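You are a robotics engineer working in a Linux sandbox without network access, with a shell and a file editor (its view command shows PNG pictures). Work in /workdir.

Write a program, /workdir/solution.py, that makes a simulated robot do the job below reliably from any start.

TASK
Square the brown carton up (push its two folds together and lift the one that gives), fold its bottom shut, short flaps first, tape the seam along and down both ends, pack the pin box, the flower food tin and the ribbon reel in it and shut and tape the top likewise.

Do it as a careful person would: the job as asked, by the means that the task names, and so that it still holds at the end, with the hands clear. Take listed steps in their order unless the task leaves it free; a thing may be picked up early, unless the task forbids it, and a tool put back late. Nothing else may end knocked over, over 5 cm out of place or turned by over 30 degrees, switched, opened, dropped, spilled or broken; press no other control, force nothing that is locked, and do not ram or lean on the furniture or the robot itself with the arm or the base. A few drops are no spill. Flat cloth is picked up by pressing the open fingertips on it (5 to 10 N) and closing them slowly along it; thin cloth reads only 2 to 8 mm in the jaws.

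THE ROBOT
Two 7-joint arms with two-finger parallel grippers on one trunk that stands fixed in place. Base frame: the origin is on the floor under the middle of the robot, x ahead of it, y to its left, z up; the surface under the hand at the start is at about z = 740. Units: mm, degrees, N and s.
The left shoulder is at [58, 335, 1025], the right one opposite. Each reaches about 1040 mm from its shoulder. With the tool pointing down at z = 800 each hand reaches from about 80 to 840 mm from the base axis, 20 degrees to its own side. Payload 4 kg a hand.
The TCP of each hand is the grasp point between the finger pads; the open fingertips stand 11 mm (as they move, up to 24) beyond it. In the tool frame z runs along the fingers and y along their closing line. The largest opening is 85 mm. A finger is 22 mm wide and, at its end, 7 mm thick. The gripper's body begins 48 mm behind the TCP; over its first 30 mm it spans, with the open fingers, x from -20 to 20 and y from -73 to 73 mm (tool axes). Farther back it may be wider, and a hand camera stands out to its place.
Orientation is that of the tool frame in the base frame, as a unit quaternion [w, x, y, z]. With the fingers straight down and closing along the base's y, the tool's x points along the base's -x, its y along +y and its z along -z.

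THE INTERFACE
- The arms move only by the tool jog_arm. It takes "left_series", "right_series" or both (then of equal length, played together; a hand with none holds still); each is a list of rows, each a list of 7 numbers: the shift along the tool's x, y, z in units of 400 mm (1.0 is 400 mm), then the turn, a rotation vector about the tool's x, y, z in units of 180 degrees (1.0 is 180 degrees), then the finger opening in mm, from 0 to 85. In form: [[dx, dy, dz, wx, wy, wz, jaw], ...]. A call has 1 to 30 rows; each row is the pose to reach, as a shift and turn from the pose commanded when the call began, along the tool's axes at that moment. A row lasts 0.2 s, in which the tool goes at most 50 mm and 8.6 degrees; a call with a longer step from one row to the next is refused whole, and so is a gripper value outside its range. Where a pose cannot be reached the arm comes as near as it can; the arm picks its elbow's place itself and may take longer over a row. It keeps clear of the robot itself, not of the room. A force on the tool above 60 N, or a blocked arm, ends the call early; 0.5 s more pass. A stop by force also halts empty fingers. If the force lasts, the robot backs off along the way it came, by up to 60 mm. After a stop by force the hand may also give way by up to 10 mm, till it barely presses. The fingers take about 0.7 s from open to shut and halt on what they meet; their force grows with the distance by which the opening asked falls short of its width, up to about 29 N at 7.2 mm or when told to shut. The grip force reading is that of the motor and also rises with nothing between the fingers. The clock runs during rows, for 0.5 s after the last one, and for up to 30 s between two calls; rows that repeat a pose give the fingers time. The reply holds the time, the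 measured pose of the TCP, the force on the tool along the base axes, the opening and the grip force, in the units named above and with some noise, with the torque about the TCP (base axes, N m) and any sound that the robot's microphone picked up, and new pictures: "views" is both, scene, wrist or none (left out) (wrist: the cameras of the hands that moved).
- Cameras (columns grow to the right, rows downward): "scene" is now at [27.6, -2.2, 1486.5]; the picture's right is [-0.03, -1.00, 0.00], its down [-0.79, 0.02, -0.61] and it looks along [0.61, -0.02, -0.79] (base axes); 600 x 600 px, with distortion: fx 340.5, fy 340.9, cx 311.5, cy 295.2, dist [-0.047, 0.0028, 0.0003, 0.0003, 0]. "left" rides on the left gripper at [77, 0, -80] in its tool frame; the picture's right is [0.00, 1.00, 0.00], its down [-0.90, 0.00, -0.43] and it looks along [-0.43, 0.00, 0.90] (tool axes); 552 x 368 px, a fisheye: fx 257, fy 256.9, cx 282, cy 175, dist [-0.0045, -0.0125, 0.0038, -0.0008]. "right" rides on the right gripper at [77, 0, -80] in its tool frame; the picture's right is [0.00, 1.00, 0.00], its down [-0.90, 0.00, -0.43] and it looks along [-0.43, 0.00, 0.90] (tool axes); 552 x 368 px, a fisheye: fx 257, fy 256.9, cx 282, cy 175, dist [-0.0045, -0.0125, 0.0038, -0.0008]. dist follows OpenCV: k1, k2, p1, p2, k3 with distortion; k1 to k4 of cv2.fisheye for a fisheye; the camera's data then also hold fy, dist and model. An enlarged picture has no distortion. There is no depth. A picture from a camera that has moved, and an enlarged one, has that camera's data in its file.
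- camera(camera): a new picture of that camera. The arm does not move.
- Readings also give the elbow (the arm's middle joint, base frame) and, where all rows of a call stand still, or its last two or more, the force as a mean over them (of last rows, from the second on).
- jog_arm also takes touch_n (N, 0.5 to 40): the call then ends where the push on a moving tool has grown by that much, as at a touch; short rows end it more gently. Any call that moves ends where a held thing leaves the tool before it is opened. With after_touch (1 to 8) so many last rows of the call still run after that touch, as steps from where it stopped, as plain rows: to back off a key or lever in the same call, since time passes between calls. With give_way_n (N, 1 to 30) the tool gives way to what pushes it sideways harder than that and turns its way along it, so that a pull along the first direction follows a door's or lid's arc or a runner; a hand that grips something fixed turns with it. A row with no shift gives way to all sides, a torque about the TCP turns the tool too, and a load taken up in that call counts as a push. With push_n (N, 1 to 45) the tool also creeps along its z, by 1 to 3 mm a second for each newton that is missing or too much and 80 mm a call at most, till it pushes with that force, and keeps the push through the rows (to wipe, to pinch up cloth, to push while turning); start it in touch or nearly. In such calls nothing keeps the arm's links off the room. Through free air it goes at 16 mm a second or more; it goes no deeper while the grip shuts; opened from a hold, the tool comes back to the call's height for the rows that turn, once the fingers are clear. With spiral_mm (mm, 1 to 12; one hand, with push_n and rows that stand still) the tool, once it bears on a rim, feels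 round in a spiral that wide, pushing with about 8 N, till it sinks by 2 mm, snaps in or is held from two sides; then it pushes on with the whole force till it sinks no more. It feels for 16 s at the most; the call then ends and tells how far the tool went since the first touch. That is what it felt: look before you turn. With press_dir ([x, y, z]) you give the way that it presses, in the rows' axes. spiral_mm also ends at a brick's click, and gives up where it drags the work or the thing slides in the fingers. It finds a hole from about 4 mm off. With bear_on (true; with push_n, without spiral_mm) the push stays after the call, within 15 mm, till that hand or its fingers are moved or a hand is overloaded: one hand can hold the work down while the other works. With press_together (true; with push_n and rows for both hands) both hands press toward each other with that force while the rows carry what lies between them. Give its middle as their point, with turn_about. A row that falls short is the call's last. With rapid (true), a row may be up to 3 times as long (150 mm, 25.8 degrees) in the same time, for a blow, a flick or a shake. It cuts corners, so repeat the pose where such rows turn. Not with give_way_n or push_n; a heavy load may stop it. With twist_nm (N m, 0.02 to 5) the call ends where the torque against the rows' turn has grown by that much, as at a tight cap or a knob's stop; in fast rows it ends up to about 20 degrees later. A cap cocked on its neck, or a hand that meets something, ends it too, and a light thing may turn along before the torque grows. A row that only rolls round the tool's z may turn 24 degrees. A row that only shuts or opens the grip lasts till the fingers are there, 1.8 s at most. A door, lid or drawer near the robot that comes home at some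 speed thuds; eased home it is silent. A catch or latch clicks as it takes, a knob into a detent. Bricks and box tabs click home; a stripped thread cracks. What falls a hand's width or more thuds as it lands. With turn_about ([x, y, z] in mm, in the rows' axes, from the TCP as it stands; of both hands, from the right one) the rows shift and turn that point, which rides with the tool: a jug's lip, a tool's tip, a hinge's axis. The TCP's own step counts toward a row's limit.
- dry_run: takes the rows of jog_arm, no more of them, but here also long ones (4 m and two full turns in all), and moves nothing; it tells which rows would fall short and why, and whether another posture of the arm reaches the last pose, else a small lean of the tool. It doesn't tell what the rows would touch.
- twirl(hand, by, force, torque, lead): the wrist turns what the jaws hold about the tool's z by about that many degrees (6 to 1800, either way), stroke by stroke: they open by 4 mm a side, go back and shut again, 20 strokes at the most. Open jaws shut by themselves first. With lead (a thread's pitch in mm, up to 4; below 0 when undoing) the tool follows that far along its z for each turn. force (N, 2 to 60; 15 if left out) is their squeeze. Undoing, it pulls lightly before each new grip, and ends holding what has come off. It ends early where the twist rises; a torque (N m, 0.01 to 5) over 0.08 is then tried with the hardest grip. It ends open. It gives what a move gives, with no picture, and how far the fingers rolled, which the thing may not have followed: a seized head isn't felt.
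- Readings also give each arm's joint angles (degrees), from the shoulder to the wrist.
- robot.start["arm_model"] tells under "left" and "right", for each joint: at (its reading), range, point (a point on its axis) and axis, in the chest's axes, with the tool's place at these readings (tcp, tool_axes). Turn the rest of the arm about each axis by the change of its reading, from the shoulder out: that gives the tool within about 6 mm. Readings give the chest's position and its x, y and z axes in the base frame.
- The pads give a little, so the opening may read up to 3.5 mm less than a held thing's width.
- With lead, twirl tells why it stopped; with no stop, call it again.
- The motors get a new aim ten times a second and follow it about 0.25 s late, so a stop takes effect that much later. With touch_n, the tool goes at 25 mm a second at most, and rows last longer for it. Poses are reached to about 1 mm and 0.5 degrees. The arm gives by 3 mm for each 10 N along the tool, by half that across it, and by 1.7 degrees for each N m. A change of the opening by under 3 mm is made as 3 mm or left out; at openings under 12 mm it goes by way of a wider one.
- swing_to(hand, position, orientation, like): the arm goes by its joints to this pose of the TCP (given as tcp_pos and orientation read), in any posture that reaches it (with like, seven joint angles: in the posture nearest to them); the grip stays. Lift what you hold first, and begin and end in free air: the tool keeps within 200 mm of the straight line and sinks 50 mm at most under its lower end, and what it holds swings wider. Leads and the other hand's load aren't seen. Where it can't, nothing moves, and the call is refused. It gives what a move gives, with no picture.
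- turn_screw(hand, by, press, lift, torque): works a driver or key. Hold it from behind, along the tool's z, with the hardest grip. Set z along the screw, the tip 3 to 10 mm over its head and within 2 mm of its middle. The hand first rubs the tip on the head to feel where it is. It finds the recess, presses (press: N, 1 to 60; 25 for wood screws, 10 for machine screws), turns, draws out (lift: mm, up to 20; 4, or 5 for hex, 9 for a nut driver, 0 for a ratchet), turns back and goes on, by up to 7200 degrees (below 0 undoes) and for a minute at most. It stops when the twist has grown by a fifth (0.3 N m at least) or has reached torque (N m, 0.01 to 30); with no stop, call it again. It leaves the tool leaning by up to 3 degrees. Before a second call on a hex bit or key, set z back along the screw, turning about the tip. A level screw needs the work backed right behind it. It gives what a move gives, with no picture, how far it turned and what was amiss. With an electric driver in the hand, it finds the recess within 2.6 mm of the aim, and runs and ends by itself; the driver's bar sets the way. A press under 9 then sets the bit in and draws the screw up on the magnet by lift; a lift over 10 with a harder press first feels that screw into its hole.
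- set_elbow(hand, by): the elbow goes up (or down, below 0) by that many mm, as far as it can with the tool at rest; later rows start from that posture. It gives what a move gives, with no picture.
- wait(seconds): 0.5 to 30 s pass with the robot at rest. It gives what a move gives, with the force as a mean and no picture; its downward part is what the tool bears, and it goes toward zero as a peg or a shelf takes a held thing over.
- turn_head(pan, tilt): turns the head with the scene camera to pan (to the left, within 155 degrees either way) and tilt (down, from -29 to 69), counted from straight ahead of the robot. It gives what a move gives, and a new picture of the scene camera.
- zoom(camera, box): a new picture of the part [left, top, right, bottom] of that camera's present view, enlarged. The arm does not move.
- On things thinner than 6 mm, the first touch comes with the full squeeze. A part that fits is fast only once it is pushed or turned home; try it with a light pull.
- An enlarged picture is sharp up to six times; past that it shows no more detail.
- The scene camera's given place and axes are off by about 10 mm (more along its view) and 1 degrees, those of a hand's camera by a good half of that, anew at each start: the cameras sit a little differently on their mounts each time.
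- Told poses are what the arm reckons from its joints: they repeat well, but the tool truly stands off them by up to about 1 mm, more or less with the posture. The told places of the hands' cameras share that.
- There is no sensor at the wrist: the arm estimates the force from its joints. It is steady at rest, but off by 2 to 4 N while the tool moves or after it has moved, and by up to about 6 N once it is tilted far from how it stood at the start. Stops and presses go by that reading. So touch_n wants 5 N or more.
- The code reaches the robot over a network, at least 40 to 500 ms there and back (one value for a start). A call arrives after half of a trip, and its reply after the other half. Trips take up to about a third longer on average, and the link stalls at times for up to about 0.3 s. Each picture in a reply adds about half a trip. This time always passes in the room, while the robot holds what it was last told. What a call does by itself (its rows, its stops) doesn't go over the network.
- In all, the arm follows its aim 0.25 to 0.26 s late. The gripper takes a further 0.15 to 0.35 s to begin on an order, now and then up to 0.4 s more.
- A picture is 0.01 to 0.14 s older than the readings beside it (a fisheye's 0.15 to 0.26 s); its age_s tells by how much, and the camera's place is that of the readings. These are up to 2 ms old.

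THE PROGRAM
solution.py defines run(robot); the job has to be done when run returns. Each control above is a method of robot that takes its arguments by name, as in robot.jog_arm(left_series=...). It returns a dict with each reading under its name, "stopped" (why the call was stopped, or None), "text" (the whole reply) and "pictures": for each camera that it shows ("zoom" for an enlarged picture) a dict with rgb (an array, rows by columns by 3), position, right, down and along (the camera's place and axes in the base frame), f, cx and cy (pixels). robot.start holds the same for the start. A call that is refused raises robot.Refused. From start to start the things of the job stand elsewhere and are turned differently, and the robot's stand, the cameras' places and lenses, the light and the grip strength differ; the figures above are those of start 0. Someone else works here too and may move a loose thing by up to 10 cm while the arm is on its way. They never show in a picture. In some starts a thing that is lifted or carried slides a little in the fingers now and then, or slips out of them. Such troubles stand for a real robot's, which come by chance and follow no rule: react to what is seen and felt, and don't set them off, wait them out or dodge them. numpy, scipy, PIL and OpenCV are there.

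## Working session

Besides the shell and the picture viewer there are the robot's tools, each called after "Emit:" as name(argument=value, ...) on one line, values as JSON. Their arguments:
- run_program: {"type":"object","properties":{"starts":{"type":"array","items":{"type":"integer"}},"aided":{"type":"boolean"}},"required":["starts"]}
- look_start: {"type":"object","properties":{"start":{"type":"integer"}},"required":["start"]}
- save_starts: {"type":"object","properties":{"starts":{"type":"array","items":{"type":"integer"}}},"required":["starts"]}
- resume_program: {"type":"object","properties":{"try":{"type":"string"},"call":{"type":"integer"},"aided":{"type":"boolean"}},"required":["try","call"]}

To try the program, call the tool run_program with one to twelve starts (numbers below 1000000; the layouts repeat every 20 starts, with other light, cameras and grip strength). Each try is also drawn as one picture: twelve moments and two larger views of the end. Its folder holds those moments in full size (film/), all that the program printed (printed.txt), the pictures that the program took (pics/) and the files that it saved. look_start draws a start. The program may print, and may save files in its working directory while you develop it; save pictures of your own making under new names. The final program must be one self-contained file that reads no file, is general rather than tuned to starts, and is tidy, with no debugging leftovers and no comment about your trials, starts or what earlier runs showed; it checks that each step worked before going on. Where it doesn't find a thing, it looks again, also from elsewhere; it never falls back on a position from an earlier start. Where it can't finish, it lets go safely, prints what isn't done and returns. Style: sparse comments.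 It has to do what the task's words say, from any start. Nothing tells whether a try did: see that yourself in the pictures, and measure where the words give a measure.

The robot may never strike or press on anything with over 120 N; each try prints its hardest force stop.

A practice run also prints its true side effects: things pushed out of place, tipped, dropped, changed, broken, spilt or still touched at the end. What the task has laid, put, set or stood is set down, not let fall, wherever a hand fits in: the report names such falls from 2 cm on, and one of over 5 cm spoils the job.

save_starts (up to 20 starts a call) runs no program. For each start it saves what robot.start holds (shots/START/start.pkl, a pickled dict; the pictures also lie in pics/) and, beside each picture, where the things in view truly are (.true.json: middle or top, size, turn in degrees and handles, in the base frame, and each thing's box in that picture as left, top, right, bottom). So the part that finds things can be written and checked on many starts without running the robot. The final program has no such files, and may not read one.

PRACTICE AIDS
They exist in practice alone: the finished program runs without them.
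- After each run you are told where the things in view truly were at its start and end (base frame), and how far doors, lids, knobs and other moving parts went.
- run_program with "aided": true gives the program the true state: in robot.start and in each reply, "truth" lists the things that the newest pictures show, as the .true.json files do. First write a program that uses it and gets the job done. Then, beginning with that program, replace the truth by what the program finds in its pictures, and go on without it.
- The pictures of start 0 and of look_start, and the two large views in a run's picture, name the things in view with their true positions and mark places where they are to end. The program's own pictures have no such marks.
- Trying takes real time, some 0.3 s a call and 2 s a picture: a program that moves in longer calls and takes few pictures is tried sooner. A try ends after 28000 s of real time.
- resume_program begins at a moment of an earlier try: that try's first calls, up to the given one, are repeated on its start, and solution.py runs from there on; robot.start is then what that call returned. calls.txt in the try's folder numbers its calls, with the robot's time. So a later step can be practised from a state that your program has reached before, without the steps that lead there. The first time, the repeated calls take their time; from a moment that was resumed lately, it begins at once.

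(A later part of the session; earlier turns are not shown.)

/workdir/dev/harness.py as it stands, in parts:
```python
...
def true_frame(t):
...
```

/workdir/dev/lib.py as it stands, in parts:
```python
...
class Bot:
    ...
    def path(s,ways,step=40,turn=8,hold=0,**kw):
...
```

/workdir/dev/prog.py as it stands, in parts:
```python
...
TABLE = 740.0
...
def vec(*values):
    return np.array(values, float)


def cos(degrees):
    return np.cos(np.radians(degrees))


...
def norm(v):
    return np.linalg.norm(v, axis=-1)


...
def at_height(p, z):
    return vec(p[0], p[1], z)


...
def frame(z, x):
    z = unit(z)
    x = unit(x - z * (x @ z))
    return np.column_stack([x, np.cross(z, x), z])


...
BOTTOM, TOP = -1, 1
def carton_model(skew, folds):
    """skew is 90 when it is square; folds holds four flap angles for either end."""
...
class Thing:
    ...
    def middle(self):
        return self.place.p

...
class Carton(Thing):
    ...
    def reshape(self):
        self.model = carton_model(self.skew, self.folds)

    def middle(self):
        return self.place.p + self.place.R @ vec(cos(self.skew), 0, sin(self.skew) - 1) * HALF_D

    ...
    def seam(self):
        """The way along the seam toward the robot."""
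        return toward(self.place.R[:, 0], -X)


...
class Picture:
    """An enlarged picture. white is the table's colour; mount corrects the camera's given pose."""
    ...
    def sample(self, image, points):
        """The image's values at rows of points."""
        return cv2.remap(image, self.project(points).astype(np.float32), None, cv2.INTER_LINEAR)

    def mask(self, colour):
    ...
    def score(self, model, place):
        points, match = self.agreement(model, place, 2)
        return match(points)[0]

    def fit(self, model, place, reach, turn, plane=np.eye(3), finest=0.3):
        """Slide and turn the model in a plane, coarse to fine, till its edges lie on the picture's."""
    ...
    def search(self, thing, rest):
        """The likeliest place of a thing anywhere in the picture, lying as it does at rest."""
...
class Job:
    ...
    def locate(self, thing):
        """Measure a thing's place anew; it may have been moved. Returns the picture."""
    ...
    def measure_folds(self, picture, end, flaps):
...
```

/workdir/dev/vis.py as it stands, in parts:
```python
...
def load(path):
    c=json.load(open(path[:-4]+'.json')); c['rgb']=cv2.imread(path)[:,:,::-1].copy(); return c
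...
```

```bash
cd /workdir/runs; for r in 043_start0 044_start1 044_start13 044_start16 044_start5 044_start9 044_start19; do echo $r; grep -E "park:|stopped|out of reach" $r/moves.txt | sed -E 's/ q\[[^]]*\]//g; s/ M\[[^]]*\]//g; s/attempt:[0-9]+>//; s/; the commanded.*//; s/ w[0-9.]+//g; s/the held thing left the tool/LEFT/; s/stopped in //' | awk '/park/{gsub(/F\[[^]]*\]/,"")} {print}' | cut -c1-150; done | head -90
```

```text
043_start0
[298.7] lay_tape:1291>leave_lid:1247 | l10 [481 -127 972] F[-2.8 0.8 1.1] | (r F[2.4 -3.4 -3.1]) !! row 3 (left hand): LEFT
[347.5] lay_tape:1301>leave_lid:1247 | l10 [540 -111 973] F[1. 0.4 1.7] | (r F[-1.5 -2. -5. ]) !! row 3 (left hand): LEFT
[422.9] park:727>fly:594 | l12 [430 340 1060]  | r12 [430 -460 1060] 
[460.8] park:727>fly:594 | l6 [430 340 1059]  | r6 [430 -460 1060] 
[503.7] park:727>fly:594 | l24 [430 340 1059]  | r24 [430 -460 1060] 
[688.2] lay_tape:1291>leave_lid:1247 | l10 [482 -128 904] F[-0.9 0.2 1.4] !! row 3 (left hand): LEFT
[736.5] lay_tape:1301>leave_lid:1247 | l10 [540 -114 903] F[0.7 0.2 2.5] | (r F[-1. -0.6 -6.4]) !! row 3 (left hand): LEFT
[762.9] park:727>fly:594 | l12 [430 340 1060]  | r12 [430 -459 1061] 
044_start1
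[17.4] park:747>fly:611 | l20 [430 340 1060]  | r20 [430 -460 1060] 
[49.5] park:747>fly:611 | l12 [431 341 1060]  | r12 [430 -460 1060] 
[76.6] square:1016>open_up:972 | r12 [492 -308 864] F[0.8 0.9 -0.1] !! row 8 (right hand): LEFT
[95.1] square:1018>bend_over:1002 | r12 [494 -196 894] F[1.2 -1.5 3.4] !! row 6 (right hand): LEFT
[106.0] square:1018>bend_over:1005 | r11 [496 -115 880] F[2.7 -1.1 1. ] !! row 4 (right hand): LEFT
[334.2] lay_tape:1313>leave_lid:1269 | l10 [481 -128 972] F[0. -0.2 -0.2] | (r F[5.3 3.8 -0.7]) !! row 3 (left hand): LEFT
[382.9] lay_tape:1323>leave_lid:1269 | l10 [540 -110 973] F[0.2 -1.5 0.3] | (r F[5.5 2.2 -2. ]) !! row 3 (left hand): LEFT
[457.9] park:747>fly:611 | l12 [429 339 1060]  | r12 [430 -460 1060] 
[496.1] park:747>fly:611 | l6 [429 340 1060]  | r6 [430 -460 1060] 
[540.1] park:747>fly:611 | l24 [430 339 1060]  | r24 [431 -460 1060] 
[720.2] lay_tape:1313>leave_lid:1269 | l10 [482 -127 904] F[0.2 -0.1 0.9] | (r F[4.5 1.1 2.3]) !! row 3 (left hand): LEFT
[802.2] park:747>fly:611 | l12 [430 339 1055]  | r12 [426 -463 1063] 
044_start13
[18.3] park:747>fly:611 | l20 [430 340 1061]  | r20 [430 -461 1060] 
[56.9] park:747>fly:611 | l6 [430 340 1060]  | r6 [430 -460 1060] 
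[78.1] park:747>fly:611 | l12 [430 340 1060]  | r12 [430 -461 1060] 
[98.5] park:747>fly:611 | l12 [429 340 1060]  | r12 [430 -460 1060] 
[127.0] square:1016>open_up:972 | r12 [537 -221 863] F[-2. -0.7 0.8] !! row 8 (right hand): LEFT
[147.0] square:1018>bend_over:1002 | r12 [547 -104 899] F[-1.5 -3. 2.8] !! row 7 (right hand): LEFT
[392.4] lay_tape:1313>leave_lid:1269 | l10 [457 -128 971] F[1.5 -1.6 1.2] !! row 3 (left hand): LEFT
[522.8] park:747>fly:611 | l12 [429 341 1054]  | r12 [430 -460 1063] 
[552.7] pack:1411 | l2 [430 -133 771] F[1.3 -0.5 1.7] !! row 2 (left hand): the force on the tool changed by as much as was asked
[564.2] park:747>fly:611 | l6 [430 339 1062]  | r6 [430 -460 1060] 
[591.4] park:747>fly:611 | l24 [431 340 1061]  | r24 [430 -460 1060] 
[597.1] park:747>fly:611 | l1 [431 340 1061]  | r1 [430 -460 1060] 
[644.8] park:747>fly:611 | l24 [431 339 1060]  | r24 [430 -460 1059] 
[843.6] lay_tape:1313>leave_lid:1269 | l10 [454 -128 903] F[0.9 -0.4 1.1] !! row 3 (left hand): LEFT
[922.2] park:747>fly:611 | l12 [429 340 1054]  | r12 [428 -463 1062] 
044_start16
[17.3] park:747>fly:611 | l20 [430 339 1061]  | r20 [430 -461 1060] 
[52.2] park:747>fly:611 | l5 [430 339 1060]  | r5 [430 -460 1060] 
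[76.9] park:747>fly:611 | l6 [430 339 1061]  | r6 [430 -460 1060] 
[94.5] park:747>fly:611 | l12 [430 340 1060]  | r12 [430 -461 1060] 
[112.2] <genexpr>:968>push_folds:959 | l15 [515 110 758] F[0.7 2.7 -0.1] | r15 [530 -254 796] F[-1.3 -2.9 -1.7] !! row 12 (left hand): LEFT
[122.4] square:1016>open_up:972 | r12 [527 -219 858] F[-0.7 -0.2 1. ] !! row 9 (right hand): LEFT
[140.1] square:1018>bend_over:1002 | r12 [522 -98 892] F[-1.3 -1. 1.3] !! row 5 (right hand): LEFT
[150.4] square:1018>bend_over:1005 | r11 [518 -15 877] F[-0.2 2.2 2.7] !! row 3 (right hand): LEFT
[380.1] lay_tape:1313>leave_lid:1269 | l10 [442 -128 972] F[1.2 0.4 -2.9] | (r F[-0.9 -1.1 4.9]) !! row 3 (left hand): LEFT
[457.2] approach:842>fly:611 | l10 [440 33 922] F[0.1 1.8 0.3] | r10 [503 -299 927] F[-2.9 -1.2 3.7] !! left hand out of reach, approached as far as t
[500.9] park:747>fly:611 | l12 [430 339 1062]  | r12 [430 -460 1060] 
[527.3] pack:1411 | l2 [417 -132 779] F[-0.6 1.1 2.2] !! row 2 (left hand): the force on the tool changed by as much as was asked
[538.2] park:747>fly:611 | l6 [433 339 1061]  | r6 [430 -461 1060] 
[585.1] park:747>fly:611 | l24 [433 340 1060]  | r24 [430 -461 1060] 
[769.2] lay_tape:1313>leave_lid:1269 | l10 [440 -128 903] F[-0.1 -0.7 -1.4] !! row 3 (left hand): LEFT
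[843.4] park:747>fly:611 | l12 [429 341 1055]  | r12 [428 -462 1064] 
044_start5
[16.8] park:747>fly:611 | l20 [431 340 1061]  | r20 [430 -460 1061] 
[45.3] park:747>fly:611 | l12 [430 340 1060]  | r12 [430 -460 1061] 
[71.4] square:1016>open_up:972 | r12 [553 -319 865] F[-0.4 1.3 -1.7] !! row 8 (right hand): LEFT
[90.6] square:1018>bend_over:1002 | r12 [547 -206 894] F[-0.1 0.2 -0.4] !! row 5 (right hand): LEFT
[133.1] square:1018>bend_over:1002 | r12 [543 -170 887] F[0.6 -1. -0.7] !! row 3 (right hand): LEFT
[143.7] square:1018>bend_over:1005 | r11 [537 -86 877] F[0.3 1. -0.4] !! row 3 (right hand): LEFT
[324.2] lay_tape:1313>leave_lid:1269 | l10 [476 -127 972] F[0. 0.4 2.1] | (r F[3. 2.5 -4.6]) !! row 3 (left hand): LEFT
[446.6] park:747>fly:611 | l12 [432 340 1057]  | r12 [432 -459 1063] 
[472.4] pack:1402>fly:611 | l29 [473 -131 961] F[0.4 -1. -1.9] !! left hand out of reach, approached as far as the arm can: row 29 (row 29: joint 6 at
[489.1] pack:1415 | l11 [469 -135 960] F[1. 0.5 -0.3] !! left hand out of reach, approached as far as the arm can: row 11 (row 11: joint 6 at its end 
[495.1] park:747>fly:611 | l6 [430 340 1061]  | r6 [431 -460 1060] 
[541.0] park:747>fly:611 | l24 [430 340 1060]  | r24 [430 -460 1061] 
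[744.6] lay_tape:1313>leave_lid:1269 | l10 [481 -125 904] F[-0.3 -2.4 1.9] | (r F[2.6 1.7 -5.4]) !! row 3 (left hand): LEFT
[795.9] lay_tape:1323>leave_lid:1269 | l10 [540 -106 905] F[0.4 1.3 -0.6] | (r F[2.9 1.3 -7.3]) !! row 3 (left hand): LEFT
[826.8] park:747>fly:611 | l12 [429 340 1060]  | r12 [430 -460 1060] 
[843.5] right_gun:1228>fly:611 | l15 [478 113 1009] F[0.4 0.3 0.5] | r15 [586 -478 1068] F[0.7 -0.6 -1.4] !! heard: thud // row 5 (right hand): LEFT
[849.8] park:747>fly:611 | l6 [429 340 1059]  | r6 [430 -460 1060] 
[859.7] park:747>fly:611 | l6 [430 339 1060]  | r6 [430 -460 1060] 
[867.6] find:778>fly:611 | l11 [507 -67 1136] F[-1.2 -0.5 1.1] !! left hand out of reach, approached as far as the arm can: row 10 (row 10: joint 6 at
[869.9] let_go:1432 | l2 [506 -67 1139] F[-1.4 -1.4 0. ] | r2 [429 -460 1072] F[-1.2 -0.4 -0.2] !! left hand out of reach, approached as far as the ar
[874.1] park:747>fly:611 | l6 [431 340 1060]  | r6 [431 -460 1060] 
[885.1] park:747>fly:611 | l6 [431 339 1060]  | r6 [431 -460 1060] 
[891.2] find:778>fly:611 | l11 [508 -65 1138] F[-0.7 0. 2.5] !! left hand out of reach, approached as far as the arm can: row 10 (row 10: joint 6 at i
[894.2] let_go:1432 | l2 [507 -65 1141] F[-0.9 -2.2 -0.1] | r2 [430 -460 1072] F[-2. 0.8 0.8] !! left hand out of reach, approached as far as the arm 
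[897.7] park:747>fly:611 | l6 [430 341 1061]  | r6 [430 -460 1060] 
044_start9
[17.4] park:747>fly:611 | l20 [430 340 1061]  | r20 [430 -460 1061] 
[52.7] park:747>fly:611 | l6 [430 340 1060]  | r6 [430 -460 1060] 
[70.0] park:747>fly:611 | l12 [429 341 1060]  | r12 [430 -460 1060] 
[95.7] square:1016>open_up:972 | r12 [469 -226 872] F[-1.5 1.8 -0.3] !! row 7 (right hand): LEFT
[113.7] square:1018>bend_over:1002 | r12 [475 -124 890] F[-1.7 0. 0.9] !! row 4 (right hand): LEFT
[146.2] turn_up:1074>roll:1060 | l6 [434 35 867] F[2.6 0.3 0.6] | r6 [422 -208 860] F[-0.3 3. -2.3] !! right hand out of reach, approached as far as t
[156.6] park:747>fly:611 | l18 [429 341 1059]  | r18 [429 -460 1059] 
[168.4] turn_up:1074>roll:1054 | l2 [429 102 901] F[2.2 -0.7 0.3] | r2 [418 -266 870] F[-1.3 3.4 -0.9] !! left hand out of reach, approached as far as
```

```bash
cd /workdir/dev; cat > /tmp/t.py <<'EOF'
import sys; sys.path.insert(0,'/workdir/dev')
from vis import *
ims=[]
for run in ['043_start0','044_start1','044_start13','044_start16','044_start5']:
    S={int(f.split('_')[-2]):pickle.load(open(f,'rb')) for f in glob.glob('/workdir/runs/%s/step_*.pkl'%run)}
    shots=[d for d in (pickle.load(open(f,'rb')) for f in sorted(glob.glob('/workdir/runs/%s/z*.pkl'%run))) if d['camera']=='left'][:3]
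    for k,d in enumerate(shots):
        s=S[9+k]; sh=d['shot']; sh['rgb']=cv2.imdecode(sh['rgb'],1); pic=Picture(sh,s['eyes']['white']); c=s['carton']
        g=np.stack(np.meshgrid(np.arange(-92,93,3.),np.arange(-62,63,3.),0),-1)[:,:,0]@frame(Z,c.seam()).T+at_height(c.middle(),TABLE+35)
        rgb=pic.sample(pic.rgb,g).reshape(-1,3); rgb=rgb[rgb.all(1)]; m=np.median(rgb,0); r,gg,b=m
        print(run,k,'card warm %.2f purple %.2f light %.2f'%((r-b)/m.sum(),(r-2*gg+b)/m.sum(),m.mean()),'seen %.2f'%(len(rgb)/g[...,0].size),['%.3f'%pic.sample(pic.mask(t.colour),g).mean() for t in s['goods']])
        if k==2: ims.append(cv2.resize(sh['rgb'][:,:,::-1],(330,330)))
cv2.imwrite('/workdir/m.png',np.hstack(ims[:4]))
import pickle
for s in range(20):
    st=pickle.load(open('/workdir/shots/%d/start.pkl'%s,'rb')); o=[]
    for cam in ('scene','left','right'):
        p=st['pictures'][cam]['rgb'].astype(float)
        a=p[200:420,100:500] if cam=='scene' else p[20:250,100:450]
        a=a.reshape(-1,3)+2; t=a/a.sum(1,keepdims=True); near=np.ones(len(t),bool)
        for sp in (.05,.03,.02): near=norm(t-np.median(t[near],0))<sp
        m=np.median(a[near],0); o.append(m)
    print(s,[ '%.2f/%.2f/%.2f'%((m[0]-m[2])/m.sum(),(m[0]-2*m[1]+m[2])/m.sum(),m.mean()) for m in (o[1]/o[0],o[2]/o[0])],end=' ')
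    if s%2: print()
EOF
python3 /tmp/t.py
```

```text
043_start0 0 card warm 0.13 purple -0.02 light 0.36 seen 0.85 ['0.113', '0.000', '0.000']
043_start0 1 card warm 0.18 purple 0.02 light 0.28 seen 0.63 ['0.013', '0.084', '0.000']
043_start0 2 card warm 0.14 purple -0.01 light 0.28 seen 1.00 ['0.083', '0.079', '0.068']
044_start1 0 card warm 0.18 purple -0.00 light 0.48 seen 0.85 ['0.064', '0.000', '0.000']
044_start1 1 card warm 0.21 purple 0.04 light 0.49 seen 0.65 ['0.013', '0.083', '0.000']
044_start1 2 card warm 0.17 purple 0.01 light 0.44 seen 1.00 ['0.048', '0.087', '0.067']
044_start13 0 card warm 0.11 purple -0.01 light 0.48 seen 0.85 ['0.083', '0.001', '0.000']
044_start13 1 card warm 0.17 purple 0.05 light 0.41 seen 0.64 ['0.001', '0.090', '0.000']
044_start13 2 card warm 0.11 purple 0.01 light 0.36 seen 1.00 ['0.086', '0.081', '0.064']
044_start16 0 card warm 0.10 purple -0.02 light 0.51 seen 0.85 ['0.078', '0.001', '0.000']
044_start16 1 card warm 0.16 purple 0.03 light 0.45 seen 0.65 ['0.012', '0.087', '0.000']
044_start16 2 card warm 0.10 purple 0.00 light 0.43 seen 1.00 ['0.077', '0.084', '0.062']
044_start5 0 card warm 0.13 purple 0.01 light 0.38 seen 0.76 ['0.091', '0.009', '0.000']
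044_start5 1 card warm 0.20 purple 0.05 light 0.33 seen 0.61 ['0.011', '0.078', '0.000']
044_start5 2 card warm 0.15 purple 0.03 light 0.29 seen 1.00 ['0.071', '0.095', '0.063']
0 ['0.02/-0.01/1.18', '-0.02/-0.00/1.45'] 1 ['0.01/0.00/1.23', '-0.01/-0.00/1.29'] 
2 ['-0.01/-0.00/1.06', '0.03/0.01/1.17'] 3 ['0.00/0.01/0.96', '0.01/0.00/1.45'] 
4 ['-0.02/-0.00/1.29', '0.04/-0.00/1.24'] 5 ['0.01/0.01/1.10', '-0.02/-0.00/1.36'] 
6 ['-0.02/0.00/1.03', '-0.03/0.02/1.39'] 7 ['-0.02/-0.01/1.22', '0.01/-0.00/1.62'] 
8 ['-0.00/0.01/1.25', '0.04/0.01/1.21'] 9 ['0.02/0.00/1.02', '0.01/0.00/1.15'] 
10 ['-0.00/-0.00/1.24', '-0.00/-0.00/1.50'] 11 ['0.02/-0.00/1.13', '0.06/0.00/1.07'] 
12 ['-0.02/-0.01/1.11', '-0.01/-0.01/1.25'] 13 ['-0.03/0.00/1.20', '0.01/-0.01/1.21'] 
14 ['-0.03/-0.01/1.11', '-0.03/0.00/1.13'] 15 ['-0.02/0.00/1.15', '-0.02/0.01/1.31'] 
16 ['-0.01/-0.00/1.19', '0.16/-0.02/0.97'] 17 ['0.03/0.02/1.36', '0.01/0.01/1.29'] 
18 ['-0.14/0.02/0.79', '0.01/0.00/1.23'] 19 ['-0.00/0.01/1.05', '-0.00/0.00/1.21'] 
```

View /workdir/m.png

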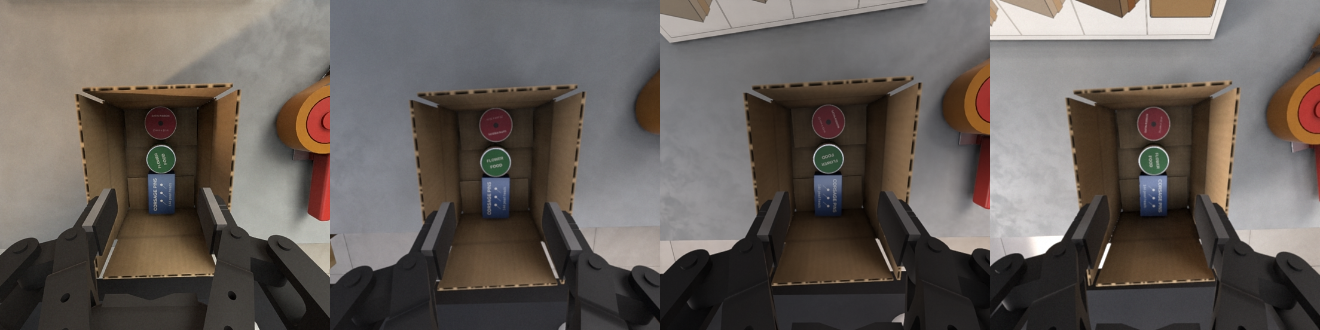

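```bash
cd /workdir/runs; grep -h -A1 -B2 "tape (-95" 043_start0/*.txt 044_start*/log.txt | cut -c1-200 | head -50; sed -n 92,98p 044_start5/log.txt | cut -c1-200; grep -h "tape (" 044_start*/log.txt | awk '{print $2,$3,$4,$5,$6,$7,$8,$9,$10}' | head -40
```

```text
   folds [93, 87]
  [369] z04 1.24 carton [ 512.8 -135.5  861.5] yaw 8.3 skew 88 ERR [-0.2  0.5  0.5] [0.  0.  0.3] true skew 88 folds 90/90/90/90 0/?/0/0 
   tape (-95, 0) True [[10, -4, -24], [8, -2, -20]]
   tape (-30, 0) True [[13, 9, 9], [16, 14, 16]]
--
   folds [93, 90]
  [757] z32 1.12 carton [ 515.2 -137.   792.8] yaw -171.3 skew 88 ERR [ 2.1 -1.6  0.8] [ 0.  -0.  -1.7] true skew 89 folds 90/?/90/? 90/90/90/90 
   tape (-95, 0) True [[6, -9, -30], [9, -4, -24]]
   tape (-30, 0) True [[12, 8, 5], [13, 11, 9]]
--
   folds [93, 90]
  [406] z30 1.27 carton [ 519.9 -134.7  861.5] yaw 13.0 skew 88 ERR [0.5 0.5 0.5] [ 0.  -0.  -0.3] true skew 87 folds 90/91/90/90 0/?/0/0 
   tape (-95, 0) True [[7, -9, -32], [11, -5, -28]]
   tape (-30, 0) True [[15, 4, -3], [19, 8, 1]]
--
   folds [93, 90]
  [790] z58 1.21 carton [ 522.2 -129.5  792.8] yaw -169.2 skew 88 ERR [1.2 0.4 0.8] [ 0.  -0.  -1.3] true skew 89 folds 90/?/90/89 90/90/90/90 
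   tape (-95, 0) True [[9, -8, -33], [11, -6, -31]]
   tape (-30, 0) True [[14, 2, -8], [15, 3, -8]]
--
   folds [93, 87]
  [465] z38 1.23 carton [ 488.3 -137.   861.5] yaw 10.5 skew 88 ERR [ 0.3 -0.6  0.5] [0.  0.  0.1] true skew 87 folds 90/90/90/91 0/?/0/0 
   tape (-95, 0) True [[3, -17, -57], [9, -11, -51]]
   tape (-30, 0) True [[11, -5, -26], [14, -1, -22]]
--
   folds [93, 87]
  [916] z74 1.21 carton [ 486.3 -135.3  792.8] yaw -169.7 skew 88 ERR [1.  0.2 0.8] [-0.  -0.  -0.6] true skew 89 folds 90/?/90/? 90/90/90/90 
   tape (-95, 0) True [[4, -17, -60], [8, -12, -55]]
   tape (-30, 0) True [[7, -9, -31], [12, -4, -26]]
--
   folds [93, 90]
  [449] z39 1.15 carton [ 472.4 -135.7  861.5] yaw 10.6 skew 88 ERR [ 0.  -0.2  0.5] [ 0.   0.  -0.4] true skew 87 folds 90/90/90/91 0/?/0/0 
   tape (-95, 0) True [[2, -20, -72], [4, -18, -70]]
   tape (-30, 0) True [[4, -17, -72], [5, -16, -70]]
--
   folds [93, 90]
  [838] z69 1.23 carton [ 472.6 -134.5  792.8] yaw -169.8 skew 88 ERR [0.9 0.2 0.8] [ 0.  -0.  -1.3] true skew 89 folds 90/?/90/? 90/90/90/90 
   tape (-95, 0) True [[4, -17, -72], [4, -17, -71]]
   tape (-30, 0) True [[3, -18, -73], [3, -18, -72]]
--
   folds [93, 90]
  [461] z33 1.25 carton [ 513.7 -134.6  861.5] yaw 9.7 skew 88 ERR [ 0.6 -0.1  0.5] [ 0.   0.  -0.7] true skew 87 folds 90/90/90/91 0/?/0/0 
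   tape (-95, 0) True [[4, -17, -61], [5, -17, -60]]
   tape (-30, 0) True [[7, -12, -49], [8, -11, -47]]
--
   folds [93, 90]
  [886] z61 1.26 carton [ 511.5 -131.2  792.8] yaw -167.7 skew 88 ERR [0.2 0.8 0.8] [ 0.  -0.  -0.3] true skew 89 folds 90/89/90/? 90/90/90/90 
   tape (-95, 0) True [[6, -16, -62], [4, -17, -63]]
   tape (-30, 0) True [[5, -15, -54], [3, -17, -55]]
--
  [708] z59 0.70 carton [ 511.3 -132.6  792.8] yaw -169.5 skew 84 ERR [3.  2.  0.8] [ 0.  -0.  -0.5] true skew 88 folds ?/89/90/89 45/88/45/88 
  [711] z60 0.96 gun in hand [ 39.8 -17.   -7.1] -11.833833799264818 true [ 41.  -16.8  -7. ] tau -12.2
  [817] z61 0.87 carton [ 517.8 -129.4  792.8] yaw -169.5 skew 84 ERR [8.5 2.2 0.8] [ 0.  -0.  -0.5] true skew 87 folds 90/?/90/89 90/90/90/90 
   folds [57, 93]
  [817] z61 1.03 carton [ 518.6 -129.3  792.8] yaw -169.3 skew 84 ERR [9.3 2.3 0.8] [ 0.  -0.  -0.3] true skew 87 folds 90/?/90/89 90/90/90/90 
   !! [817.1] ('the tape does not cover the seam',) @ attempt:1454 > tape:1360
Trying to tape the top: the tape does not cover the seam
(-95, 0) True [[7, -9, -32], [11, -5, -28]]
(-30, 0) True [[15, 4, -3], [19, 8, 1]]
(35, 0) True [[18, 12, 10], [19, 13, 11]]
(103.5, -30) True [[10, -7, -33], [15, -2, -27]]
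(-95, 0) True [[9, -8, -33], [11, -6, -31]]
(-30, 0) True [[14, 2, -8], [15, 3, -8]]
(35, 0) True [[16, 7, 2], [16, 7, 3]]
(103.5, -30) True [[10, -7, -27], [10, -6, -28]]
(-95, 0) True [[3, -17, -57], [9, -11, -51]]
(-30, 0) True [[11, -5, -26], [14, -1, -22]]
(35, 0) True [[17, 8, 4], [20, 11, 7]]
(103.5, -30) True [[14, -3, -25], [14, -1, -24]]
(-95, 0) True [[4, -17, -60], [8, -12, -55]]
(-30, 0) True [[7, -9, -31], [12, -4, -26]]
(35, 0) True [[15, 3, -7], [18, 6, -4]]
(103.5, -30) True [[13, -3, -23], [11, -4, -26]]
(-95, 0) True [[2, -20, -72], [4, -18, -70]]
(-30, 0) True [[4, -17, -72], [5, -16, -70]]
(35, 0) True [[5, -16, -72], [4, -17, -72]]
(103.5, -30) True [[11, -4, -26], [13, -2, -24]]
(-95, 0) True [[4, -17, -72], [4, -17, -71]]
(-30, 0) True [[3, -18, -73], [3, -18, -72]]
(35, 0) True [[2, -19, -74], [1, -21, -75]]
(103.5, -30) True [[9, -5, -18], [12, -2, -16]]
(-95, 0) True [[4, -17, -61], [5, -17, -60]]
(-30, 0) True [[7, -12, -49], [8, -11, -47]]
(35, 0) True [[15, 0, -16], [15, 1, -14]]
(103.5, -30) True [[11, -5, -30], [13, -3, -28]]
(-95, 0) True [[6, -16, -62], [4, -17, -63]]
(-30, 0) True [[5, -15, -54], [3, -17, -55]]
(35, 0) True [[11, -4, -24], [9, -5, -25]]
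(103.5, -30) False [[2, 2, 2], [0, 0, 0]]
(-95, 0) True [[5, -16, -62], [4, -17, -63]]
(-30, 0) True [[5, -15, -54], [3, -17, -55]]
(35, 0) True [[10, -5, -26], [9, -6, -26]]
(103.5, -30) False [[1, 2, 2], [0, 0, 0]]
(-95, 0) True [[5, -16, -62], [4, -17, -63]]
(-30, 0) True [[6, -15, -55], [3, -17, -57]]
(35, 0) True [[11, -5, -26], [9, -7, -28]]
(103.5, -30) False [[1, 1, 1], [-1, -1, -2]]
```

```bash
cd /workdir/dev; cat > /tmp/t.py <<'EOF'
import sys,re,copy; sys.path.insert(0,'/workdir/dev')
from vis import *
from harness import true_frame
for run in ['044_start1','044_start13','044_start16','044_start5']:
    S={int(f.split('_')[-2]):pickle.load(open(f,'rb')) for f in glob.glob('/workdir/runs/%s/step_*.pkl'%run)}
    L=open('/workdir/runs/%s/log.txt'%run).read().split('\n'); step=0
    for i,l in enumerate(L):
        if l.startswith('== ') and l.split()[1].isdigit(): step=int(l.split()[1])
        if l.startswith('   folds') and step in (5,6,12,13):
            n=int(re.search(r'z(\d+)',L[i+1])[1]); d=pickle.load(open('/workdir/runs/%s/z%02d.pkl'%(run,n),'rb')); d['shot']['rgb']=cv2.imdecode(d['shot']['rgb'],1)
            s=S[6 if step<7 else 13]; end=BOTTOM if step<7 else TOP
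            job=Job.__new__(Job); job.carton=c=copy.deepcopy(s['carton']); c.squared=True
            pic=Picture(d['shot'],s['eyes']['white'],s['eyes']['mount'])
            class E: look=lambda *a: pic
            job.eyes=E()
            c.folds[end]=[90]*4; c.reshape()
            try: job.locate(c); ok=1
            except Failed: ok=0
            base=pic.score(c.model,c.place); o=[]
            for f in ((47,47),(47,90),(90,47),(70,70)):
                fo=copy.deepcopy(c.folds); fo[end][::2]=f; m=carton_model(c.skew,fo); o.append('%.2f'%(pic.score(m,pic.fit(m,c.place,5,2))-base))
            tf=true_frame(d['truth'])
            print(run,step,'taped' if step in (6,13) else 'open ',ok,'%.2f'%base,o,'skew',c.skew,(c.middle()-tf.p-tf.R@vec(cos(88),0,0)*70).round(1) if tf else '',job.measure_folds(pic,end,(0,2)))
EOF
python3 /tmp/t.py
```

```text
044_start1 5 open  1 1.11 ['0.20', '0.13', '0.09', '-0.01'] skew 86 [1.7 1.1 0.5] [45, 48]
044_start1 6 taped 1 1.17 ['-0.33', '-0.27', '-0.14', '-0.17'] skew 86 [0.9 0.9 0.5] [93, 90]
044_start1 12 open  1 1.03 ['0.32', '0.20', '0.16', '0.05'] skew 90 [1.3 1.3 0.8] [45, 45]
044_start1 13 taped 1 1.16 ['-0.28', '-0.13', '-0.20', '-0.17'] skew 90 [1.6 0.8 0.8] [93, 87]
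044_start13 5 open  1 1.07 ['0.17', '0.13', '0.05', '-0.02'] skew 86 [0.6 0.5 0.5] [96, 48]
044_start13 6 taped 1 1.13 ['-0.41', '-0.28', '-0.20', '-0.20'] skew 86 [0.6 0.6 0.5] [93, 90]
044_start13 12 open  1 1.03 ['0.36', '0.23', '0.19', '0.06'] skew 90 [1.4 0.8 0.8] [48, 48]
044_start13 13 taped 1 1.15 ['-0.28', '-0.13', '-0.20', '-0.15'] skew 90 [1.3 0.1 0.8] [93, 87]
044_start16 5 open  1 0.99 ['0.21', '0.16', '0.06', '0.08'] skew 86 [0.2 1.  0.5] [48, 48]
044_start16 6 taped 1 1.04 ['-0.31', '-0.20', '-0.18', '-0.12'] skew 88 [0.  0.1 0.5] [93, 90]
044_start16 12 open  1 1.01 ['0.34', '0.20', '0.18', '0.07'] skew 90 [1.2 1.2 0.8] [45, 45]
044_start16 13 taped 1 1.15 ['-0.28', '-0.15', '-0.19', '-0.15'] skew 90 [0.7 0.9 0.8] [93, 87]
044_start5 5 open  1 1.03 ['0.25', '0.17', '0.11', '0.01'] skew 86 [0.3 0.8 0.5] [45, 48]
044_start5 6 taped 1 1.11 ['-0.37', '-0.26', '-0.18', '-0.16'] skew 86 [1.5 0.5 0.5] [93, 90]
044_start5 12 open  1 0.90 ['0.30', '0.25', '0.10', '0.10'] skew 86 [-2.7  0.3  0.8] [45, 45]
044_start5 13 taped 1 1.03 ['-0.21', '-0.13', '-0.13', '-0.07'] skew 86 [-1.6  0.1  0.8] [93, 90]
```

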